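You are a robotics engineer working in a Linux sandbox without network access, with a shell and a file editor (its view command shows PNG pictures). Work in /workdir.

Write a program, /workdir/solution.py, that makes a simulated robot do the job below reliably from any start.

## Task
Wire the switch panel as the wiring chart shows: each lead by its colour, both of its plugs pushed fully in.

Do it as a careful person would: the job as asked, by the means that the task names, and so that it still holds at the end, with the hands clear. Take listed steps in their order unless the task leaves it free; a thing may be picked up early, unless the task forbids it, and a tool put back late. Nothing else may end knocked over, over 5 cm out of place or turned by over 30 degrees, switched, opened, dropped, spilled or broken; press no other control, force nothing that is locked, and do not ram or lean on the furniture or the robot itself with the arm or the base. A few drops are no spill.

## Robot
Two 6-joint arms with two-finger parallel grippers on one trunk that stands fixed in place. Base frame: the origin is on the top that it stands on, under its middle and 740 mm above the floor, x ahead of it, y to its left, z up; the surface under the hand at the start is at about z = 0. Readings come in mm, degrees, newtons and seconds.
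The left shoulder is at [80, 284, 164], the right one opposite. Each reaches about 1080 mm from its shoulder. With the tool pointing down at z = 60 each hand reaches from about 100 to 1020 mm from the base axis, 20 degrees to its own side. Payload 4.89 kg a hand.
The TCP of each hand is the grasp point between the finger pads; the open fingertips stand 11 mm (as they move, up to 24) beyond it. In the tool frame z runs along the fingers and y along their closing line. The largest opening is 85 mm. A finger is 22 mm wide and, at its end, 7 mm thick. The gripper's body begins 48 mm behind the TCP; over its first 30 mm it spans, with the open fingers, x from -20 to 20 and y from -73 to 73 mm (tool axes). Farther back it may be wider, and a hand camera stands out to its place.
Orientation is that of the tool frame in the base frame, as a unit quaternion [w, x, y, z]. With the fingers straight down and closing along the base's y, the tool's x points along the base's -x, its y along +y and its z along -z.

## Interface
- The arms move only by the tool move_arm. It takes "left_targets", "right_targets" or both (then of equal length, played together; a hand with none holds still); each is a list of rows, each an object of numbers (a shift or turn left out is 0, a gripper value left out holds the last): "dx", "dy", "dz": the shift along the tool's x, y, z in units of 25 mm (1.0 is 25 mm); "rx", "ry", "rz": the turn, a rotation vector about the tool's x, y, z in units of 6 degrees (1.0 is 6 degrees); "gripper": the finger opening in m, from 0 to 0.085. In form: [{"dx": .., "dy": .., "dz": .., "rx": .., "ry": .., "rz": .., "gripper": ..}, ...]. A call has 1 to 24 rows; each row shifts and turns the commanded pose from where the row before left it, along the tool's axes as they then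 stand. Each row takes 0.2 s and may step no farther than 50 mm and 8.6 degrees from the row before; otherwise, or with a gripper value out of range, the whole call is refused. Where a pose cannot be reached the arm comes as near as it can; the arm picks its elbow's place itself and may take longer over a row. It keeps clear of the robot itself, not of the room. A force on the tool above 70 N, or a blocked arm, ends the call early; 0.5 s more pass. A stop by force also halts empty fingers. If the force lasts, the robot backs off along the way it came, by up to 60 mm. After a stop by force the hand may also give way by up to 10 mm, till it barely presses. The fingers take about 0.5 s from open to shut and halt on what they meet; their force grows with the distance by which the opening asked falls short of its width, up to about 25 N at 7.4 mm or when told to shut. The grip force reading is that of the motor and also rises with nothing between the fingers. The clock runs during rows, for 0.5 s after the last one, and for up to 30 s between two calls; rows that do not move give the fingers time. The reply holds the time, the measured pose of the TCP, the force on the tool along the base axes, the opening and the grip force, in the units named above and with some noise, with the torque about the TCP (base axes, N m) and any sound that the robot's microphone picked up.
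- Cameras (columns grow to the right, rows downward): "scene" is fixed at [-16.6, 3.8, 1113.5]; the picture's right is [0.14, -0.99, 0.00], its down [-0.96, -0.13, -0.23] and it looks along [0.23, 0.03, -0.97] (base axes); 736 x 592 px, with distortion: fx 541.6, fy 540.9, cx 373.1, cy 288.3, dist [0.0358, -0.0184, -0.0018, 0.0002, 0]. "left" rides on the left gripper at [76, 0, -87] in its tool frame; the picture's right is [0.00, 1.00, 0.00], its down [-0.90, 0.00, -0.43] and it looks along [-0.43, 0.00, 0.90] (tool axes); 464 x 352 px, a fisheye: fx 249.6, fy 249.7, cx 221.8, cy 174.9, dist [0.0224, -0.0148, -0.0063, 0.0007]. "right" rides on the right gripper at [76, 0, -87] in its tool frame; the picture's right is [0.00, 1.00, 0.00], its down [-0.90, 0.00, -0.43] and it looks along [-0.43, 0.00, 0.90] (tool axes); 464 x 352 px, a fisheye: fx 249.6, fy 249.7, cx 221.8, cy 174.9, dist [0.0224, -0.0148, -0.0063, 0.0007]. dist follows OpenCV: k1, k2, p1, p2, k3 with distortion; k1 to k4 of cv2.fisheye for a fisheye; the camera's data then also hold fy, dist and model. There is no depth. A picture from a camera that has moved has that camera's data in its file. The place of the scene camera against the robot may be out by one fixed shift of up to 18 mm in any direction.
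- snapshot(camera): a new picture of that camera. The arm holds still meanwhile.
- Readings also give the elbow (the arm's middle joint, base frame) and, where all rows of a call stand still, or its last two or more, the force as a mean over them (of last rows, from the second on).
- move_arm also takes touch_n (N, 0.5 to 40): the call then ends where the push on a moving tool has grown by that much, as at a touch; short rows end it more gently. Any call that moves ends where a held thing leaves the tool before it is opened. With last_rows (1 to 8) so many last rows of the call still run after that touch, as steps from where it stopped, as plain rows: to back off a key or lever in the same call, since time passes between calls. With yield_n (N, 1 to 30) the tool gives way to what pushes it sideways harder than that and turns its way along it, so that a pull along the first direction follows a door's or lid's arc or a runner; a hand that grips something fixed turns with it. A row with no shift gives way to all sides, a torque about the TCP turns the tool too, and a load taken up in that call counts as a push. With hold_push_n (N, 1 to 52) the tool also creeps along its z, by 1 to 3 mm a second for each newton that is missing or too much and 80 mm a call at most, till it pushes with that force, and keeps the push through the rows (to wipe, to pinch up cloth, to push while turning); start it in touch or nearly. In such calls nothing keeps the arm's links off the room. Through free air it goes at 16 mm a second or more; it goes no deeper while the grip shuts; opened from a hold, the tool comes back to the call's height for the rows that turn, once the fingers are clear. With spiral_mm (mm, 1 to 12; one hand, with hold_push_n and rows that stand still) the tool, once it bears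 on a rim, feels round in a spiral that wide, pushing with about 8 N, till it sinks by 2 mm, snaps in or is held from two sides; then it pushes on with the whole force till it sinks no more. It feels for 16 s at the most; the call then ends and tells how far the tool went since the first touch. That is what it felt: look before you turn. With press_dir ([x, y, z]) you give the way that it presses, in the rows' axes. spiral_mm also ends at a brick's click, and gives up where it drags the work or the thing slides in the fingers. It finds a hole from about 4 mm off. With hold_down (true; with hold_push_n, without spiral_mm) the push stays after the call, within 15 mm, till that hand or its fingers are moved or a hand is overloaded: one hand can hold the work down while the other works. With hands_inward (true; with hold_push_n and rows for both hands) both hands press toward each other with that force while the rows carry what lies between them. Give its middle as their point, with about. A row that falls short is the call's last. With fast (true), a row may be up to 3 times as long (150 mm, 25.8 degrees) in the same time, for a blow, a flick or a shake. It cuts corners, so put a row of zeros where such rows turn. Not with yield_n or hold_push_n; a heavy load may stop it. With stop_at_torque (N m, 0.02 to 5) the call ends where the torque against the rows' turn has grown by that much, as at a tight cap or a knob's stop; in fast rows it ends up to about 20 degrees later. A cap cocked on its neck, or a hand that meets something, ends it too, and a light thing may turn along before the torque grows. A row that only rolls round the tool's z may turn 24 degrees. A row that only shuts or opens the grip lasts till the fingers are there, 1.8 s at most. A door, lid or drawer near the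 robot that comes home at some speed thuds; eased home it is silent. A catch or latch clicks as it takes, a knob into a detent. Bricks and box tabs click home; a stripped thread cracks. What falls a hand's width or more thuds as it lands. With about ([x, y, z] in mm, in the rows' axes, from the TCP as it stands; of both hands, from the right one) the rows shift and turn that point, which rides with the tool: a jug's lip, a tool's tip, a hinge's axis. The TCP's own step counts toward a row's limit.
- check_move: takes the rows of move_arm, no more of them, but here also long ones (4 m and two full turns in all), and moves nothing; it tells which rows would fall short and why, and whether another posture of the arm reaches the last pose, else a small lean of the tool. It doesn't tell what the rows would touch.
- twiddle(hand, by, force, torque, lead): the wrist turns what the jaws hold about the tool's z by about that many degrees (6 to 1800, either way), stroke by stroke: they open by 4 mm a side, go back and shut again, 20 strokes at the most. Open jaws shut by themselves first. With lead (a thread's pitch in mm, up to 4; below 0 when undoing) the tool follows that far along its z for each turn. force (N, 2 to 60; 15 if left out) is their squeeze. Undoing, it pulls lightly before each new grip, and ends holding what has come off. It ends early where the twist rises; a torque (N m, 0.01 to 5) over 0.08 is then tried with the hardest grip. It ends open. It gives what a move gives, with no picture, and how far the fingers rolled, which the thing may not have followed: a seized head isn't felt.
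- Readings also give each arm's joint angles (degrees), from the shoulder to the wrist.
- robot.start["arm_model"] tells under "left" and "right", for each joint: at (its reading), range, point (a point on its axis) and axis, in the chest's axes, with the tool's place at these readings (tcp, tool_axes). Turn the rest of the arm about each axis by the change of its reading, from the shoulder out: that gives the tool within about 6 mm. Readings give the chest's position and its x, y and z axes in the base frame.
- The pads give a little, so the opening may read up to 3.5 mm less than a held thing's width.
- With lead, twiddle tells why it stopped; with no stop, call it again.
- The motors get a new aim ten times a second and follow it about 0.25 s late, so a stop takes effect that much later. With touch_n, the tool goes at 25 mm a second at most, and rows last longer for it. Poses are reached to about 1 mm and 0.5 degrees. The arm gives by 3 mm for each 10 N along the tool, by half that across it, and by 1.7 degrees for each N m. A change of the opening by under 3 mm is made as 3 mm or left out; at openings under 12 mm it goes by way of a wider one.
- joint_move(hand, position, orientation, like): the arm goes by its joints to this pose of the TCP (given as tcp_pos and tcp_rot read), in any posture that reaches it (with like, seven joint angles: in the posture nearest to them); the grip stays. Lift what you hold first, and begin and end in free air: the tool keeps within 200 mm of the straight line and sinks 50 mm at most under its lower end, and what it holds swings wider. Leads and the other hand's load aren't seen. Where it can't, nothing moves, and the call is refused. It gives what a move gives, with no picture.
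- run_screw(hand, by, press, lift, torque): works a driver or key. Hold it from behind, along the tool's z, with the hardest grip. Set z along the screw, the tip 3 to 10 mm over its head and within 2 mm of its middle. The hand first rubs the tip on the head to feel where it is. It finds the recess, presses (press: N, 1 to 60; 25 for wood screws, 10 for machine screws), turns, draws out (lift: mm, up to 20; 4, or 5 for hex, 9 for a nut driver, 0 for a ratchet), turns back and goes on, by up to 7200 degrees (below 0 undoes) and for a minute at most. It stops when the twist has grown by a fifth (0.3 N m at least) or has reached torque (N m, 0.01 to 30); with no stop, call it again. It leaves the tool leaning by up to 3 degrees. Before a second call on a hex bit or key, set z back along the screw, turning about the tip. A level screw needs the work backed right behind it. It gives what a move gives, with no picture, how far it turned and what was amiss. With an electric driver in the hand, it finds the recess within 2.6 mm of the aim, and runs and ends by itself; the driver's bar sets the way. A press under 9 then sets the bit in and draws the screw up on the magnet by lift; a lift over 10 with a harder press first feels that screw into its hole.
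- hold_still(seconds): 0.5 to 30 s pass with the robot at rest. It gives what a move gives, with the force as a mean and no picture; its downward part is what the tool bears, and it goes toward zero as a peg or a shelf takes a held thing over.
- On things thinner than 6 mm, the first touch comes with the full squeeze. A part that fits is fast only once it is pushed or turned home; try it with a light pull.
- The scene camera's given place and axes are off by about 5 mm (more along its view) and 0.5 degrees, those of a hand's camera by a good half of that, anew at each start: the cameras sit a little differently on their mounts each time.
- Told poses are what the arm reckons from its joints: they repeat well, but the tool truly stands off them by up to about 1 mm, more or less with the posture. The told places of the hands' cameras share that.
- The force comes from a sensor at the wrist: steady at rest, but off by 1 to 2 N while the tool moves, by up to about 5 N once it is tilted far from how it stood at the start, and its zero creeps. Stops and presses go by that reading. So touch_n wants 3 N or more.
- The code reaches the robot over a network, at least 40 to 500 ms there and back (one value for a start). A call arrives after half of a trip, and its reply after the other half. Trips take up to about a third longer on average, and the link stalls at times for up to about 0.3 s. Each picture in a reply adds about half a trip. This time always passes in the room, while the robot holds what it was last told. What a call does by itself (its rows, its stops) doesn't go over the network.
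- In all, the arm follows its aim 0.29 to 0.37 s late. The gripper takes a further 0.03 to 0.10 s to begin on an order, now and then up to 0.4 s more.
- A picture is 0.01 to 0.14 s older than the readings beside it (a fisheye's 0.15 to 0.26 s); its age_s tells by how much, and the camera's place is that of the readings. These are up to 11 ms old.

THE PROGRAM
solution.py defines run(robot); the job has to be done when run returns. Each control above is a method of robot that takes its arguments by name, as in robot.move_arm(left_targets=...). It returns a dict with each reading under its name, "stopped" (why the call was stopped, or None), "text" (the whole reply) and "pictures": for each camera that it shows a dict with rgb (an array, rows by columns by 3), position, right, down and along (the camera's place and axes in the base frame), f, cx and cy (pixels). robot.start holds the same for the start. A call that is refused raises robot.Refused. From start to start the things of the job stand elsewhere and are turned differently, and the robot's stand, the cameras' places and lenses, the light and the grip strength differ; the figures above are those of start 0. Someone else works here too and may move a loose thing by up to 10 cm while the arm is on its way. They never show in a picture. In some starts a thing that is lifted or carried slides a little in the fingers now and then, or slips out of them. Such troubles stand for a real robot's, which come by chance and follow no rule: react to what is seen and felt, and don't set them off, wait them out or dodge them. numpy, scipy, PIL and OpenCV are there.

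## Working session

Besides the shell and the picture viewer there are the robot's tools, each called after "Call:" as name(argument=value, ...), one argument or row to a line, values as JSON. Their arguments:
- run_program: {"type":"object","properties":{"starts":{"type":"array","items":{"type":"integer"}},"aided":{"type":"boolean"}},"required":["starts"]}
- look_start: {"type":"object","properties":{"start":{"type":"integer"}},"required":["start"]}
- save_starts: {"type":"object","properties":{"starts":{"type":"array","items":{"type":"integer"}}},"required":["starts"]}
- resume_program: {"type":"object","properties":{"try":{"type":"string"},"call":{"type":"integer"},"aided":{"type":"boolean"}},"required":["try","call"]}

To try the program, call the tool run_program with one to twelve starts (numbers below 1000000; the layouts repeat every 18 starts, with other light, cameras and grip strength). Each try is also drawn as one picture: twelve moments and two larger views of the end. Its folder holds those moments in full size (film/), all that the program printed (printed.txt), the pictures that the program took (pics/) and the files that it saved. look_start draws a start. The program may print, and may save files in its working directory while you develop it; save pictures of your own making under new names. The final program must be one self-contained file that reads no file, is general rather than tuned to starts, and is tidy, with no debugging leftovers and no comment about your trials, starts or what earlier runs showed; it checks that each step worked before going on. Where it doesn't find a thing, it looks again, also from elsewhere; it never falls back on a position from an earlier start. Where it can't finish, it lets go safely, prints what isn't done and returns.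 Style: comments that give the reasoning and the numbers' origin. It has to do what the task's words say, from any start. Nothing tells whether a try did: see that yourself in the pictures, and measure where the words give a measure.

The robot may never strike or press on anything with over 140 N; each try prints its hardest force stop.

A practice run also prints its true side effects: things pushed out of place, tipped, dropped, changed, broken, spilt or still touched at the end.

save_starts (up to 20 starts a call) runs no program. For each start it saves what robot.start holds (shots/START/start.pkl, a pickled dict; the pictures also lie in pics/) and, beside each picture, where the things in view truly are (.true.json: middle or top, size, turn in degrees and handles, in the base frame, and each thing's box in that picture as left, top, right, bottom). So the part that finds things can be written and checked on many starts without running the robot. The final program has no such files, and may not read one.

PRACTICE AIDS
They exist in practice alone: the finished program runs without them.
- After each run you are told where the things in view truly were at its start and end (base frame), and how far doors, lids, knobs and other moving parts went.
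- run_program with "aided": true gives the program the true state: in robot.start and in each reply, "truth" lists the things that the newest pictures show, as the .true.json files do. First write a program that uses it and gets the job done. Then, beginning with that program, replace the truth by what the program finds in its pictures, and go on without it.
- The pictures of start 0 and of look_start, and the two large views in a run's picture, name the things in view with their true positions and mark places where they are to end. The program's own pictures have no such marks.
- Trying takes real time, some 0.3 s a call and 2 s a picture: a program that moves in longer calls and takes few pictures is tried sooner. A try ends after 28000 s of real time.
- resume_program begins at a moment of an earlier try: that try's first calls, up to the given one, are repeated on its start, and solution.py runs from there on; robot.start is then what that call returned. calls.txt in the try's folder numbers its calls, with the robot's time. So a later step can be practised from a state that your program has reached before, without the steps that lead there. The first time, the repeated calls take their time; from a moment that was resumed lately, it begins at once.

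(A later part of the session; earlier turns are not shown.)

```bash
cd /workdir && sed -n 860,1220p solution.py
```

```text
class Wirer:
    def __init__(self, robot):
        self.rig = Rig(robot)
        self.lying = {colour: [] for colour in ORDER}   # the leads still to wire, and their plugs as last seen
        self.held = {}          # for each hand its plug, in the tool frame
        self.widths = {}        # and the opening with which it holds it
        self.ready = set()      # the hands that hold theirs fit for plugging in
        self.station = None     # where the free plug of the lead in hand hangs
        self.blocked = []       # the spots where a pick of the lead in hand came to nothing
        self.fell = None        # the place under the hand that last lost a lead
        self.plugged = {}       # for each wired socket, the hand and the pose that wired it
        self.doubtful = set()   # the wired sockets whose plug may not be home
        self.failures = 0       # with the lead in hand, slips not counted
        self.random = np.random.default_rng(0)

    def whim(self):
        """Noise on the merit of a choice, so that a plan that failed is not repeated just so."""
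        return self.random.uniform(0, 4 * self.failures)

    # -- looking

    def vantage(self, hand, point, distance, stances=STANCES):
        """A picture of the point from the first stance that the arm has room for."""
        rig = self.rig
        for azimuth, pitch in stances:
            goals = {hand: aiming(point, distance, tool_axes(azimuth, pitch)), OTHER[hand]: rig.parking(OTHER[hand])}
            if rig.clearance(goals) > 10 and rig.best_route(goals)[1] > min(0, rig.clearance(rig.poses()) - 1):
                with reported("on the way to a picture"):
                    rig.travel(goals, rest=3)
                    return [(hand, rig.look(hand))]
                break
        return []

    def look_at(self, point, stances=STANCES):
        hand = "left" if point[1] > 0 else "right"
        return self.vantage(hand, point, 280, stances) or self.vantage(OTHER[hand], point, 280, stances)

    def survey(self):
        """Find the panel and the chart, and calibrate both hand cameras on the sockets."""
        rig = self.rig
        rig.move({h: pose.shifted(UP * max(0, 340 - pose.p[2])) for h, pose in rig.poses().items()})
        views = []
        for hand, x, y in (("right", 330, 0), ("left", 330, 0), ("right", 260, -100), ("left", 260, 100)):
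            for _, view in self.vantage(hand, (x, y, 0), 420, [(180, 0), (180, 10)]):
                views.append((hand, view))
                rig.panel = rig.panel or find_panel(view)
            rig.chart = rig.panel and find_chart([view for _, view in views], rig.panel)
            if rig.chart:
                break
        else:
            raise Trouble("the panel and its chart were not found")
        for hand in ("right", "left"):
            # Views from different sides part the mount's error from the panel's place.
            for swing, pitch, distance in ((60, 10, 230), (0, -15, 230), (-90, -15, 260)):
                stances = [(180 + SIDE[hand] * swing, p) for p in (pitch, 0, 10)]
                views += self.vantage(hand, rig.panel.out((-35, 0, SOCKET_TOP)), distance, stances)
        rig.panel, rig.mount = calibrate(views, rig.panel)

    def sort_out(self, views):
        """The lying plugs in these pictures, by lead."""
        rig = self.rig
        sightings = distinct([s for _, view in views for s in lying_plugs(view, rig.panel, rig.chart)])
        slots = 2 * list(self.lying)

        def cost(sighting, colour):
            away = min([np.linalg.norm(sighting.pose.p - s.pose.p) for s in self.lying[colour]], default=100)
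            return sighting.misfits[colour] + 0.15 * min(1, away / 200) + max(0, 0.85 - sighting.score)

        # A lead has two plugs and tends to be where it was: that settles doubtful hues.
        # The spare columns take what is no plug of a lead still to wire.
        costs = [[cost(s, colour) for colour in slots] + [0.55] * len(sightings) for s in sightings]
        found = {colour: [] for colour in self.lying}
        for i, j in zip(*linear_sum_assignment(costs)) if sightings else ():
            if j < len(slots):
                found[slots[j]].append(sightings[i])
        return found

    def search(self, wanted):
        """Look over the bench, farther and farther, until a plug of each wanted lead is plainly seen."""
        x, y, _ = self.rig.panel.p
        views = []
        for places in ([(x + 40, 260, y), (170, 200, 0)], [(70, 150, 0), (x - 40, 400, 0), (x + 120, 330, 0)],
                       [(x + 90, 90, y), (x - 150, 60, y), (x - 40, 220, y), (x + 60, 480, y)]):
            for hand in HANDS:
                for ahead, aside, middle in places:
                    views += self.vantage(hand, (ahead, middle + SIDE[hand] * aside, 0), 330)
            found = self.sort_out(views)
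            if all(any(s.score > PLAIN for s in found[colour]) for colour in wanted):
                break
        self.lying = found

    def sight_fallen(self, colour, place):
        """A plug that lies askew or on the panel, fitted to pictures from three sides."""
        views = []
        for azimuth, pitch in ((180, 20), (110, -20), (250, -20)):
            stances = [(azimuth + swing, pitch * share) for share in (1, 0.4, -1) for swing in (0, 30, -30)]
            views += [view for _, view in self.look_at(place, stances)]
        decoys = [*self.rig.panel.out(DECOYS), *map(self.seat, self.plugged), *self.blocked]
        box = place + (-130, -130, 5), place + (130, 130, 65)       # half a lead's length to each side
        plug = len(views) > 1 and rough_plug(colour, views, *box, -24, decoys)
        if plug:
            plug, blanks = fit_plug(colour, views, plug, (0, 45))
            if blanks.mean() < 0.3 and np.linalg.norm(decoys - plug.p, axis=1).min() > 13:
                # It counts as plainly seen, and as lying on a cord.
                plug = plug.shifted(UP * max(0, PLUG_WIDTH / 2 - plug.p[2]))
                return [Sighting(plug, 0.85, {}, dict.fromkeys(LANDINGS, 0.025))]
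        return []

    def sightings(self, colour):
        """What ever wider looks show of a lead: where it was, that place closely, the bench, the panel."""
        places = [s.pose.p for s in self.lying[colour]] if self.fell is None else [self.fell]
        if places:
            yield self.sort_out(self.look_at(np.mean(places, 0)))[colour]
            yield self.sight_fallen(colour, places[0] * (1, 1, 0))
        self.search([colour])
        yield self.lying[colour]
        for place in self.rig.panel.out([(-30, 80, 0), (-30, -80, 0)]):
            yield self.sight_fallen(colour, place)

    def locate(self, colour):
        """Look afresh for the lead's plugs. The more has gone wrong, the surer a sighting has to be."""
        needed = np.interp(self.failures + (self.fell is not None), (0, 1, 3, 4), (0, PLAIN, PLAIN, 1))
        seen = []
        for more in self.sightings(colour):
            seen = seen + more
            if any(sighting.score > needed for sighting in seen):
                break
        self.lying[colour] = seen
        if not seen:
            raise Trouble("not found")

    # -- what the hands hold

    def take(self, hand, plug):
        self.held[hand] = between_pads(plug.seen_from(self.rig.pose(hand)))
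        self.widths[hand] = self.rig.width(hand)

    def release(self, hands, opening):
        self.rig.grip({hand: opening for hand in hands})
        self.held = {hand: plug for hand, plug in self.held.items() if hand not in hands}
        self.ready -= set(hands)

    def slipping(self):
        """The hands whose fingers have closed farther: they hold nothing now, or only the cord."""
        return [hand for hand in self.held if self.rig.width(hand) < self.widths[hand] - 1.5]

    def check_hold(self):
        if self.slipping():
            raise Trouble("a plug slipped out of the fingers")

    def take_stock(self):
        """Feel what the hands still hold after a setback. Says whether something had slipped."""
        self.rig.wait(1)
        hands = self.slipping()
        for hand in hands:
            self.ready.discard(hand)
            self.widths[hand] = self.rig.width(hand)
            # A cord reads 2 mm. It is only kept if no other hand holds the lead, or it might be pulled taut.
            if self.widths[hand] < (1.5 if len(self.held) == 1 else PLUG_WIDTH - 2):
                self.fell = self.rig.pose(hand).p * (1, 1, 0)
                self.release([hand], AJAR)
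        return bool(hands)

    # -- taking a lead up

    def plan_pick(self, colour):
        """The hand, the plug and the way to grasp it with the most room."""
        rig, options = self.rig, []
        # Only if need be do the fingers feel their way down on the panel or close beside it.
        for roof in (PLUG_ROOF, NO_ROOF):
            for sighting, hand, ahead, *style in itertools.product(self.lying[colour], HANDS, LANDINGS, (0, 180),
                                                                   (0, 20, -20, 35, -35), (0, 15, -15)):
                if ahead and sighting.crowding[0] < 0.02 and not self.failures:
                    continue
                landing, grasp = (grasp_from_above(sighting, at, *style) for at in (ahead, 0))
                room = min(rig.clearance({hand: pose, OTHER[hand]: rig.parking(OTHER[hand])}, roof, {hand: AJAR})
                           for pose in (landing.shifted(70 * UP), landing, grasp))
                merit = (min(room, 20) - np.abs(style) @ (0.03, 0.3, 0.9)
                         - 300 * sighting.crowding[ahead] - 0.4 * abs(ahead)
                         + 100 * min(0, sighting.score - 0.85) + 0.02 * SIDE[hand] * sighting.pose.p[1]
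                         - 30 * sum(np.linalg.norm(landing.out(FINGERTIP) - spot) < 10 for spot in self.blocked))
                if room > 2 and np.linalg.norm((rig.panel.into(landing.out(FINGERTIP)) - ROCKER) * (1, 1, 2)) > 24:
                    options.append((merit + self.whim(), hand, sighting, ahead, style, roof))
            if options:
                return max(options, key=lambda option: option[0])[1:]
        raise Trouble("no room to pick it up")

    def pick(self, colour):
        """Take one of the lead's plugs as it lies."""
        rig = self.rig
        self.locate(colour)
        hand, sighting, ahead, style, roof = self.plan_pick(colour)
        rig.grip({hand: AJAR})
        hover = grasp_from_above(sighting, ahead, *style).shifted(UP * 70)
        rig.travel({hand: hover, OTHER[hand]: rig.parking(OTHER[hand])}, roof, rest=3)
        # Someone may have moved the lead while the arm was on its way.
        view, plug = rig.look(hand), sighting.pose
        seen = [s for s in self.sort_out([(hand, view)])[colour]
                if np.linalg.norm(s.pose.p - plug.p) < 8 and s.pose.R[:, 2] @ plug.R[:, 2] > 0.95]
        if not seen and blank_share(view, plug, colour) > 0.35:
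            self.blocked.append(plug.p)
            raise Trouble("no plug lies where one was seen")
        if seen:
            sighting = sighting._replace(pose=Pose(seen[0].pose.p, plug.R))
        landing, grasp = (grasp_from_above(sighting, at, *style) for at in (ahead, np.clip(ahead, -2, 6)))
        rig.move({hand: landing.shifted(UP * 30)}, step=20 if roof > 0 else 5, touch_n=8)
        if not rig.feel({hand: landing}, 6):
            if rig.pose(hand).p[2] > landing.p[2] + 4:
                self.blocked.append(landing.out(FINGERTIP))
                raise Trouble("something lies under the fingers")
            rig.shift(hand, [1.5 * UP])
        if ahead:       # sliding in along the plug pushes its neighbours aside
            rig.feel({hand: rig.pose(hand).shifted(grasp.p - landing.p)}, 6)
        rig.grip({hand: 0})
        if not PLUG_WIDTH - 2 < rig.width(hand) < PLUG_WIDTH + 6:
            rig.grip({hand: AJAR})
            raise Trouble("the fingers missed the plug")
        self.take(hand, sighting.pose)
        self.lying[colour] = []
        rig.move({hand: hover}, step=15)

    def elbow_room(self, points):
        """How far these places on the bench are from the leads that lie there, each 140 mm long behind its plugs."""
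        spots = [s.pose.out(-back * UP) for seen in self.lying.values() for s in seen for back in (0, 70, 140)]
        return min([80.0] + [np.linalg.norm((point - spot)[:2]) for point in points for spot in spots])

    def holding(self, plug, station, azimuth):
        """The pose of an upright hand with this plug in it that has the lead's free plug hang at the station."""
        axes = tool_axes(azimuth)
        return placing(plug.p, station - hanging_offset(axes @ plug.R[:, 2]), axes)

    def plan_station(self, hand, tidiness):
        """A place beside the panel where either hand has room to catch a plug that hangs from the other."""
        rig, other, options = self.rig, OTHER[hand], []
        here = rig.pose(hand).p
        # The cord is to leave the fingers toward the other hand, which then has the most room.
        azimuth = OWN_SIDE[hand] + (180 if self.held[hand].R[0, 2] < 0 else 0)
        swings = (0, 35, -35)       # after a failure the next one is preferred, which turns the hanging plug
        for x, y, swing in itertools.product((320, 360, 400, 440, 480), (255, 290, 325, -255, -290, -325), swings):
            station = np.array([x, rig.panel.p[1] + y, 140.0])
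            first = self.holding(self.held[hand], station, azimuth + swing)
            second = self.holding(GRASP, station, OWN_SIDE[other])
            pairs = [{OTHER[catcher]: pose, catcher: placing(FINGERTIP, station, tool_axes(OWN_SIDE[catcher] + a, -40))}
                     for catcher, pose in ((other, first), (hand, second)) for a in (-45, 0, 45)]
            room = min(rig.clearance(pair, PLUG_ROOF) for pair in pairs)
            across_panel = y * (here[1] - rig.panel.p[1]) < 0
            merit = (min(room, 30) + min(room, 10) - 0.04 * np.linalg.norm((station - here)[:2]) - 15 * across_panel
                     + 5 * (swing == swings[self.failures % 3]) + tidiness * self.elbow_room([station]))
            options.append((merit + self.whim(), station, first))
        return max(options, key=lambda option: option[0])[1:]

    def hang(self, hand, tidiness=0.04):
        """Lift the lead clear and let it hang at a station, with the other hand standing by."""
        rig, other = self.rig, OTHER[hand]
        self.station, goal = self.plan_station(hand, tidiness)
        here = rig.pose(hand)
        if goal.p[2] - here.p[2] > 60:
            # As straight up as the arm's own shoulder allows, so that the lead is not dragged.
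            rig.travel({other: rig.parking(other)}, PLUG_ROOF)
            lifts = [here.shifted((goal.p - here.p) * (share, share, 1)) for share in (0, 0.15, 0.3, 0.5, 0.75, 1)]
            rig.travel(rig.clearest(hand, lifts, rig.ample), NO_ROOF, step=25)
        side = OWN_SIDE[other]
        stand_by = placing(FINGERTIP, self.station + 70 * (heading(side) + UP), tool_axes(side, -30))
        rig.travel({hand: goal, other: stand_by}, step=25, step_turn=7)

    def sight_hanging(self, colour, hand):
        """The hanging plug's pose and the pictures that gave it. They only agree once it hangs still."""
        rig, station = self.rig, self.station
        fans = [[aiming(station, 190, tool_axes(OWN_SIDE[hand] + middle + swing, -30), 25) for swing in (-32, 32, 0)]
                for middle in (0, -15, 15, -30, 30)]
        fans.sort(key=lambda fan: -self.whim() - min(15, *(rig.clearance({**rig.poses(), hand: p}) for p in fan)))
        for fan, seconds, reach in zip(fans, (2, 6), ((45, 45, 45), (70, 70, 70))):
            rig.wait(seconds)
            views = []
            for stance in fan:
                self.check_hold()
                rig.travel({hand: stance}, rest=3)
                views.append(rig.look(hand))
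            plug = rough_plug(colour, views, station - reach, station + reach, 24)
            if plug is not None:
                plug, blanks = fit_plug(colour, views, plug, (0, 30, 60))
                if blanks.mean() < 0.27:    # a still plug leaves 0.1, or 0.2 in glare
                    return plug, views
        raise Trouble("no plug was seen to hang still")

    def catch(self, colour, hand):
        """Take the hanging plug by two faces, fit for plugging in."""
        rig = self.rig
        rig.grip({hand: 60})
        plug, views = self.sight_hanging(colour, hand)

        # A cord keeps the bend that it lay in, up to 20 mm deep. If that points at the hand, the hand
        # pushes the plug away. 7 degrees more slant clear it, so two of three retries use them.
        slant = GRASP.R @ turn([0, 7 if self.failures % 3 else 0, 0])

        def grasp(plug, back=0.0):
            return placing(GRASP.p + back * UP, plug.p, plug.R @ slant.T)

        def room(plug):
            return rig.route_clearance([{hand: grasp(plug, 40)}, {hand: grasp(plug)}], PLUG_ROOF)

        def merit(plug):
            bend = plug.out(-35 * UP)       # however the plug is cocked, the cord goes straight up from here
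            off_cord = gap(hand_balls(grasp(plug), 40), balls(bend, bend + 200 * UP, 2, 20))
            return min(room(plug), 20) + 2 * min(off_cord, 8) + 20 * plug.R[:, 0] @ heading(OWN_SIDE[hand])

        plug = max((plug.then(Pose(np.zeros(3), turn([0, 0, roll]))) for roll in range(0, 360, 90)),
                   key=lambda plug: (room(plug) >= 3, merit(plug)))
        if room(plug) < 3:
            raise Trouble("no room to catch the plug")
        rig.grip({hand: 40})
        for back in (40, 0):
            rig.move({hand: grasp(plug, back)}, step=15, rest=3)
            views.append(rig.look(hand))
            plug, blanks = fit_plug(colour, views, plug)
            # The newest outline fits within 0.07 of the others, unless the plug has moved.
            # If that keeps happening, a nudge of 3 mm (0.2) is left for the socket to correct.
            if blanks[-1] - np.median(blanks) > (0.09 if self.failures < 2 else 0.2) or self.slipping():
                break
        else:
            rig.move({hand: grasp(plug)})
            rig.grip({hand: 0})
        if abs(rig.width(hand) - PLUG_WIDTH) > 2:
            rig.grip({hand: 60})
            rig.move({hand: grasp(plug, 60)}, step=15)
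            raise Trouble("the plug was not caught by its faces")
        self.take(hand, plug)
        self.ready.add(hand)

    def abreast(self):
        """Both hands side by side over the station, leaning apart, the cord in a low arch between them."""
        def axes(hand):
            flipped = self.held[hand].R[0, 2] < 0
            azimuth = azimuth_of(self.rig.pose(hand).R[:, 0]) if flipped else OWN_SIDE[hand]
            return leaning(OWN_SIDE[hand], 30) @ tool_axes(azimuth)

        return {h: placing(self.held[h].p, self.station + 75 * heading(OWN_SIDE[h]) + 120 * UP, axes(h)) for h in HANDS}

    def hand_over(self, giver):
        """Bring the giver's plug to where it will hang from the other hand, so that it barely swings, and let go."""
        rig, taker = self.rig, OTHER[giver]
        middle, aside = self.abreast(), heading(OWN_SIDE[giver])
        routes = []
        # A cord that leaves on the camera's side would hook on it unless the hand leans farther away.
        for more in (28, 18, 8) if self.held[giver].R[0, 2] < 0 else (0,):
            axes = leaning(OWN_SIDE[giver], more) @ middle[giver].R
            low = placing(self.held[giver].p, self.station + 12 * aside + 22 * UP, axes)
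            routes.append([middle, {taker: self.holding(self.held[taker], self.station, OWN_SIDE[taker]), giver: low},
                           {giver: low.shifted(60 * aside + 30 * UP)}])
        route = max(routes, key=lambda route: min(8, rig.route_clearance(route, PLUG_ROOF)))
        if rig.route_clearance(route, PLUG_ROOF) < 0:
            raise Trouble("no room to hand the lead over")
        for leg in route[:2]:
            rig.move(leg, step=20, step_turn=6, rest=2)
            self.check_hold()
        self.release([giver], 34)
        rig.wait(1.5)
        rig.move(route[2], step=10)
```

```bash
cd /workdir && sed -n 1220,1560p solution.py
```

```text
    def take_both(self, colour):
        """From whatever the hands hold now, get a plug into each, fit for plugging in."""
        if not self.held:
            self.pick(colour)
        if len(self.held) == 1:
            holder, = self.held
            self.hang(holder)
            self.catch(colour, OTHER[holder])
        for hand in HANDS:
            self.check_hold()
            if hand not in self.ready:
                self.hand_over(hand)
                self.catch(colour, hand)
        self.check_hold()

    def lay_down(self):
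        """Lay the lead in hand out on a free stretch of the bench."""
        rig = self.rig
        if len(self.held) == 2:
            self.hand_over(min(HANDS, key=self.widths.get))
        hand, = self.held
        self.hang(hand, tidiness=0.4)
        rig.travel({OTHER[hand]: rig.parking(OTHER[hand])})
        here, start = rig.pose(hand), self.station * (1, 1, 0)

        def route(end):
            # The free plug lands first. A held plug's pin may stand 20 mm out beyond the fingertips.
            poses = [here.shifted(-130 * UP)] + [placing(FINGERTIP, end + z * UP, here.R) for z in (130, 26)]
            return [{hand: pose} for pose in poses]

        def merit(end):
            return (min(30, rig.route_clearance(route(end))) + self.elbow_room([end, (start + end) / 2]) / 4
                    - np.linalg.norm(end - rig.panel.p) / 40 + np.linalg.norm(end - start) / 20)

        end = max((start + length * heading(a) for length in (150, 70) for a in range(0, 360, 30)), key=merit)
        for leg in route(end):
            rig.move(leg, step=15)
        self.release([hand], 40)
        self.fell = (start + end) / 2
        self.withdraw()

    # -- plugging in

    def seat(self, socket):
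        """The middle of a plug that is fully in this socket."""
        return self.rig.panel.out((*SOCKETS[socket], SOCKET_TOP + PLUG_FACE))

    def outward(self, socket):
        return self.rig.panel.R @ heading(OUTWARD[socket.split()[0]])

    def approach(self, sockets, seated, out, top):
        """Down outside of the sockets and then in from the side, which sweeps other cords off them."""
        # The pin's tip stays 10 mm above the heat sink and ends 8 mm above the socket.
        return [{h: pose.shifted(UP * up + aside * self.outward(sockets[h])) for h, pose in seated.items()}
                for up, aside in ((top, out), (60, out), (26, out), (20, 0))]

    def plan_carry(self, colour):
        """Each hand's socket, its pose with the plug seated, and the route there."""
        rig, options = self.rig, []
        for pair in itertools.permutations(WIRING[colour]):
            sockets, choices = dict(zip(HANDS, pair)), []
            for hand in HANDS:
                plug, seat = self.held[hand], self.seat(sockets[hand])
                # Leaning out from the panel avoids cords; leaning apart leaves the lead untwisted.
                best = azimuth_of(self.outward(sockets[hand]) + unit(seat - self.seat(sockets[OTHER[hand]])))
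                poses = [(s, placing(plug.p, seat, tool_axes(best + s) @ plug.R.T)) for s in range(-135, 136, 15)]
                choices.append([(swing, pose) for swing, pose in poses if rig.clearance({hand: pose}, NO_ROOF) > 8])
            for (a, left), (b, right) in itertools.product(*choices):
                seated = {"left": left, "right": right}
                room = rig.clearance(seated, NO_ROOF)
                if room > 8:
                    merit = min(room, 20) - 0.1 * np.hypot(a, b) + self.whim() / 2
                    options += [(merit + 0.15 * out, sockets, seated, out) for out in (30, 15, 0)]
        for _, sockets, seated, out in sorted(options, key=lambda option: -option[0])[:300]:
            route = [self.abreast()] + self.approach(sockets, seated, out, 160)
            room = rig.route_clearance(route + [{h: seated[h]} for h in HANDS], NO_ROOF, hopeless=0)
            if room >= min(8, rig.clearance(rig.poses(), NO_ROOF) - 1):
                return sockets, seated, route
        raise Trouble("no clear way to the sockets")

    def carry(self, route):
        """Follow a route to the sockets, feeling the way on its last two legs, which pass among the cords."""
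        for leg in route[:-2]:
            self.rig.move(leg, step=25, step_turn=6, rest=2)
            self.check_hold()
        for leg in route[-2:]:
            if not self.rig.feel(leg, 8):
                raise Trouble("something is in the way over the panel")
        self.check_hold()

    def straighten(self, hand, socket):
        """Turn the hand about the socket's mouth, in the plane of the pads, till its grip stands over the hole."""
        rig = self.rig
        pose = rig.pose(hand)
        mouth = pose.into(self.seat(socket) - PLUG_FACE * UP)
        lever = unit(self.held[hand].out(-PLUG_FACE * UP) - mouth)
        angle = np.clip(np.degrees(np.cross(lever, pose.R[2])[1]), -6, 6)
        turned = placing(mouth, pose.out(mouth), pose.R @ turn([0, angle, 0]))
        if rig.clearance({**rig.poses(), hand: turned}, NO_ROOF) > 0:
            rig.send({hand: [{"ry": float(angle) / 6 / 8}] * 8}, about=[float(v) for v in mouth])

    def press_home(self, hand, socket, idle, push=PUSH):
        """Push a started plug till it sinks no more, then take the load off."""
        rig = self.rig
        phases = np.r_[np.arange(17) * np.pi / 4, 0, 0]
        for count in range(6):
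            before = rig.pose(hand).p[2]
            # The pin has 0.4 mm of play and jams when it is cocked by 3 degrees, mostly because the
            # plug has pivoted between the pads. A wiggle carries it through straight again and again.
            if count in (1, 2) and "snap" not in rig.sounds:
                self.straighten(hand, socket)
            axes = rig.pose(hand).R
            wiggle = (np.outer(1.5 * np.sin(phases), unit(axes[:, 2] * (1, 1, 0)))
                      + np.outer(0.8 * np.sin(phases / 2), axes[:, 1]))
            rig.shift(hand, wiggle, hold_push_n=push + 2 * min(count, 3), press_dir=[float(v) for v in -axes[2]])
            if count > (0 if "snap" in rig.sounds else 2) and before - rig.pose(hand).p[2] < 0.25:
                break
        for _ in range(2):      # the arm gives by some 0.2 mm a newton
            rig.shift(hand, [(rig.force(hand) - idle) * (0.15, 0.15, 0.24)] * 3)

    def insert(self, hand, socket, seated, push):
        """Push the held plug in from above its socket. Says whether it snapped home and stayed."""
        rig = self.rig
        idle = rig.force(hand)
        rig.sounds.clear()
        above = seated.p + 15 * UP - rig.pose(hand).p       # the pin's tip is then 3 mm over the socket
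        rig.shift(hand, np.outer((0.4, 0.7, 1, 1), above), touch_n=8)
        if not rig.state["stopped"]:
            rig.shift(hand, np.outer(np.linspace(1, 8, 6), -UP))
        # At this depth a pin in its hole meets 5 N, one on the rim 18.
        if rig.state["stopped"] or (rig.force(hand) - idle)[2] > 12:
            rig.shift(hand, np.zeros((3, 3)), hold_push_n=14, spiral_mm=5, press_dir=[float(v) for v in -seated.R[2]])
        self.press_home(hand, socket, idle, push)
        return rig.sounds[-1:] == ["snap"]

    def plug_in(self, hand, socket, seated):
        """Insert the plug; if it stays out, a cord may lie under it, so sweep in again from farther out."""
        rig = self.rig
        # The last push may as well be harder, since after it the plug is taken anew anyway.
        for push, sweeps in ((PUSH, (45, 30, 15, 0)), (PUSH, (15, 0)), (1.5 * PUSH, ())):
            home = self.insert(hand, socket, seated, push)
            self.check_hold()
            if home:
                return
            if sweeps:
                lifted = {hand: rig.pose(hand).shifted(30 * UP)}
                routes = [[lifted] + self.approach({hand: socket}, {hand: seated}, out, 70) for out in sweeps]
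                route = max(routes, key=lambda route: min(6, rig.route_clearance(route, NO_ROOF)))
                rig.move(route[0], step=4)
                self.carry(route[1:])
        self.ready.discard(hand)    # most likely it does not sit in the fingers where it should
        raise Trouble(f"the plug did not go into {socket}")

    def draw_out(self, hand):
        """Draw an open hand out from between the cords. Says whether it came free."""
        rig = self.rig
        for _ in range(3):
            # At the end of this pull the knuckles are above the reach of any loop.
            start = rig.pose(hand)
            idle = np.array(rig.state[hand + "_wrist_torque"])
            ends = [drawn_back(start, back).shifted(up * UP) for back, up in ((75, 0), (40, 30), (0, 65))]
            if rig.feel(rig.clearest(hand, ends, 6), 5):
                return True
            # A loop has caught behind a knuckle. The torque tells which; leaning that way slips it off.
            side = np.sign((rig.state[hand + "_wrist_torque"] - idle) @ start.R[:, 0]) * start.R[:, 1]
            rig.move({hand: start}, step=8)
            leans = [placing(FINGERTIP, start.out(FINGERTIP) + 6 * UP, leaning(azimuth_of(side), angle) @ start.R)
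                     for angle in (22, 12, 0)]
            rig.move(rig.clearest(hand, leans, 6), step=5, step_turn=4)
        return False

    def let_go(self, sockets=()):
        """Open just enough to pass the seated plugs and take the hands away. Unless one pops, they are home."""
        rig, hands = self.rig, list(self.held)
        rig.sounds.clear()
        self.release(hands, AJAR)
        rig.feel({hand: drawn_back(rig.pose(hand), 28) for hand in hands}, 8)
        # A hand that is still caught has more room to lean once the other one is up.
        for hand in [hand for hand in hands if not self.draw_out(hand)]:
            self.draw_out(hand)
        self.withdraw()
        if "pop" not in rig.sounds:
            self.doubtful -= set(sockets)

    def withdraw(self):
        """Raise hands that are low, which also draws a plug that they hold."""
        rig = self.rig
        # First straight up, the way they came; then also away from the arm's shoulder if that is in the way.
        for height, step, slopes in ((95, 8, (0,)), (160, 15, (0, 0.4, 0.8))):
            goals = {}
            for hand, pose in rig.poses().items():
                if pose.p[2] < height - 20:
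                    away = unit((pose.p - rig.arms[hand].base) * (1, 1, 0))
                    ends = [pose.shifted((height - pose.p[2]) * (UP + slope * away)) for slope in slopes]
                    goals.update(rig.clearest(hand, ends, rig.ample))
            if goals:
                rig.move(goals, step=step)

    def wire(self, colour):
        """Take the lead and plug it in. After a setback, go on from what the hands then hold."""
        rig, stuck = self.rig, 0
        self.failures, self.blocked = 0, []
        for _ in range(14):
            with reported(f"{colour} lead"):
                self.withdraw()
                # After two setbacks the hold itself may be at fault, and a hold on the cord is no use.
                if stuck > 1 or any(self.widths[hand] < PLUG_WIDTH - 2 for hand in self.held):
                    stuck = 0
                    self.lay_down()
                self.take_both(colour)
                sockets, seated, route = self.plan_carry(colour)
                self.carry(route)
                for hand in HANDS:
                    self.plug_in(hand, sockets[hand], seated[hand])
                self.plugged.update({sockets[hand]: (hand, rig.pose(hand)) for hand in HANDS})
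                self.doubtful.update(WIRING[colour])
                del self.lying[colour]
                self.let_go(WIRING[colour])
            if colour not in self.lying:
                return
            own_fault = not self.take_stock()
            self.failures += own_fault
            stuck = stuck + own_fault if self.held else 0
            if self.failures > 5:
                break
        self.put_away()

    def put_away(self):
        """Empty the hands: by laying the lead down, and only if that cannot be done by opening them."""
        for _ in range(3):
            with reported("putting a lead down"):
                self.take_stock()
                self.withdraw()
                if self.held:
                    self.lay_down()
        if self.held:
            self.release(list(self.held), AJAR)

    # -- checking

    def seated_plug(self, socket):
        return Pose(self.seat(socket), tool_axes(azimuth_of(self.plugged[socket][1].R[:, 0])))

    def inspect(self):
        """How far each plug stands out of its socket, as seen from its side of the panel."""
        lifts = dict.fromkeys(self.plugged, np.inf)
        readings = {socket: [] for socket in lifts}
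        # Cords hide plugs in part, so one that seems to be out gets more looks.
        for side, swing in itertools.product(sorted(set(OUTWARD.values())), (0, 35, -35)):
            plugs = [socket for socket in lifts if OUTWARD[socket.split()[0]] == side and lifts[socket] > SEEN_HOME]
            if plugs:
                azimuth = azimuth_of(self.rig.panel.R[:, 0]) + side + swing
                stances = [(azimuth + more, pitch) for pitch in (-30, -20, -10) for more in (0, 20, -20, 40, -40)]
                for _, view in self.look_at(np.mean([self.seat(socket) for socket in plugs], 0), stances):
                    empty = [list(SOCKETS)[number] for number in sight_sockets(view, self.rig.panel, 3)[0]]
                    for socket in plugs:
                        seen, seated = readings[socket], self.seated_plug(socket)
                        seen.append(np.inf if socket in empty else standing_out(view, seated, COLOUR_AT[socket]))
                        # Its own cord can pass for a plug, so each look that finds none cancels the best one.
                        lifts[socket] = sorted(seen + [np.inf])[seen.count(np.inf)]
        return lifts

    def regrip(self, socket, lift):
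        """Grip the plug in this socket again. Says whether one is there."""
        rig = self.rig
        hand, pose = self.plugged[socket]
        pose = pose.shifted(UP * (min(lift, 7) if SEEN_HOME < lift < np.inf else 2))
        rig.grip({hand: AJAR + 4})
        hover = max([drawn_back(pose, back).shifted(up * UP) for back, up in ((110, 0), (65, 40), (28, 70))],
                    key=lambda hover: min(8, rig.clearance({hand: hover}, NO_ROOF)))
        rig.travel({hand: hover, OTHER[hand]: rig.parking(OTHER[hand])})
        if rig.feel({hand: drawn_back(pose, 28)}, 6) and rig.feel({hand: pose}, 6):
            rig.grip({hand: 0})
        self.take(hand, self.seated_plug(socket))
        if abs(rig.width(hand) - PLUG_WIDTH) > 2:
            self.let_go()
        return hand in self.held

    def mend(self):
        """Press doubtful plugs home. If one has come out, take hold of its lead and name it."""
        lifts = self.inspect()
        self.doubtful |= {socket for socket, lift in lifts.items() if lift > SEEN_HOME}
        for socket in sorted(self.doubtful, key=lifts.get, reverse=True):
            colour = COLOUR_AT[socket]
            with reported(f"plug in {socket}"):
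                if not self.regrip(socket, lifts[socket]):
                    other, = set(WIRING[colour]) - {socket}
                    with reported(f"plug in {other}"):
                        self.regrip(other, lifts[other])
                    del self.plugged[socket], self.plugged[other]
                    self.doubtful -= {socket, other}
                    self.lying[colour], self.fell = [], self.seat(socket)
                    return colour
                hand, = self.held
                self.press_home(hand, socket, self.rig.force(hand))
                self.let_go([socket])
            if self.held:
                self.let_go()
        return None

    def work(self):
        """Wire lead after lead, each with two turns at the most, until a last look finds nothing to mend."""
        self.survey()
        self.search(ORDER)
        turns, spare_checks = dict.fromkeys(ORDER, 0), 2

        def urgency(colour):
            """A lead whose plugs lie under another's cord, or that has failed, waits for the others."""
            return turns[colour], max(0.03, min([s.crowding[0] for s in self.lying[colour]], default=1))

        for _ in range(3 * len(ORDER)):
            waiting = [colour for colour in self.lying if turns[colour] < 2]
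            colour = self.mend() if self.doubtful or not waiting else None
            colour = colour or min(waiting, key=urgency, default=None)
            if colour:
                turns[colour] += 1
                self.wire(colour)
                self.fell = None
            elif self.doubtful and spare_checks:
                spare_checks -= 1
            else:
                return
        raise Trouble("the leads keep coming loose")


def run(robot):
    wirer, faults = Wirer(robot), ["the panel is not checked"]
    with reported("stopped early"):
        wirer.work()
        faults = []
    with reported("clearing the hands"):
        if wirer.held:
            wirer.put_away()
        wirer.withdraw()
        wirer.rig.travel({hand: wirer.rig.parking(hand) for hand in HANDS})
    faults += [f"the {colour} lead is not wired" for colour in wirer.lying]
    faults += [f"the plug in {socket} may not be fully in" for socket in sorted(wirer.doubtful)]
    print("Not done: " + "; ".join(faults) if faults else "All six leads are wired.")
```

```bash
cd /workdir && cp solution.py solution_042.py && rm -rf src_042 && cp -r src src_042 && python3 -c "
import random
random.seed(42)
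print([ (l+18*random.randint(100,55000), l) for l in (10,11,2,5,14,17,13,7)], 909105%18,155556%18)"
```

```text
[(756100, 10), (133139, 11), (31304, 2), (876569, 5), (326246, 14), (290699, 17), (265117, 13), (166399, 7)] 15 0
```

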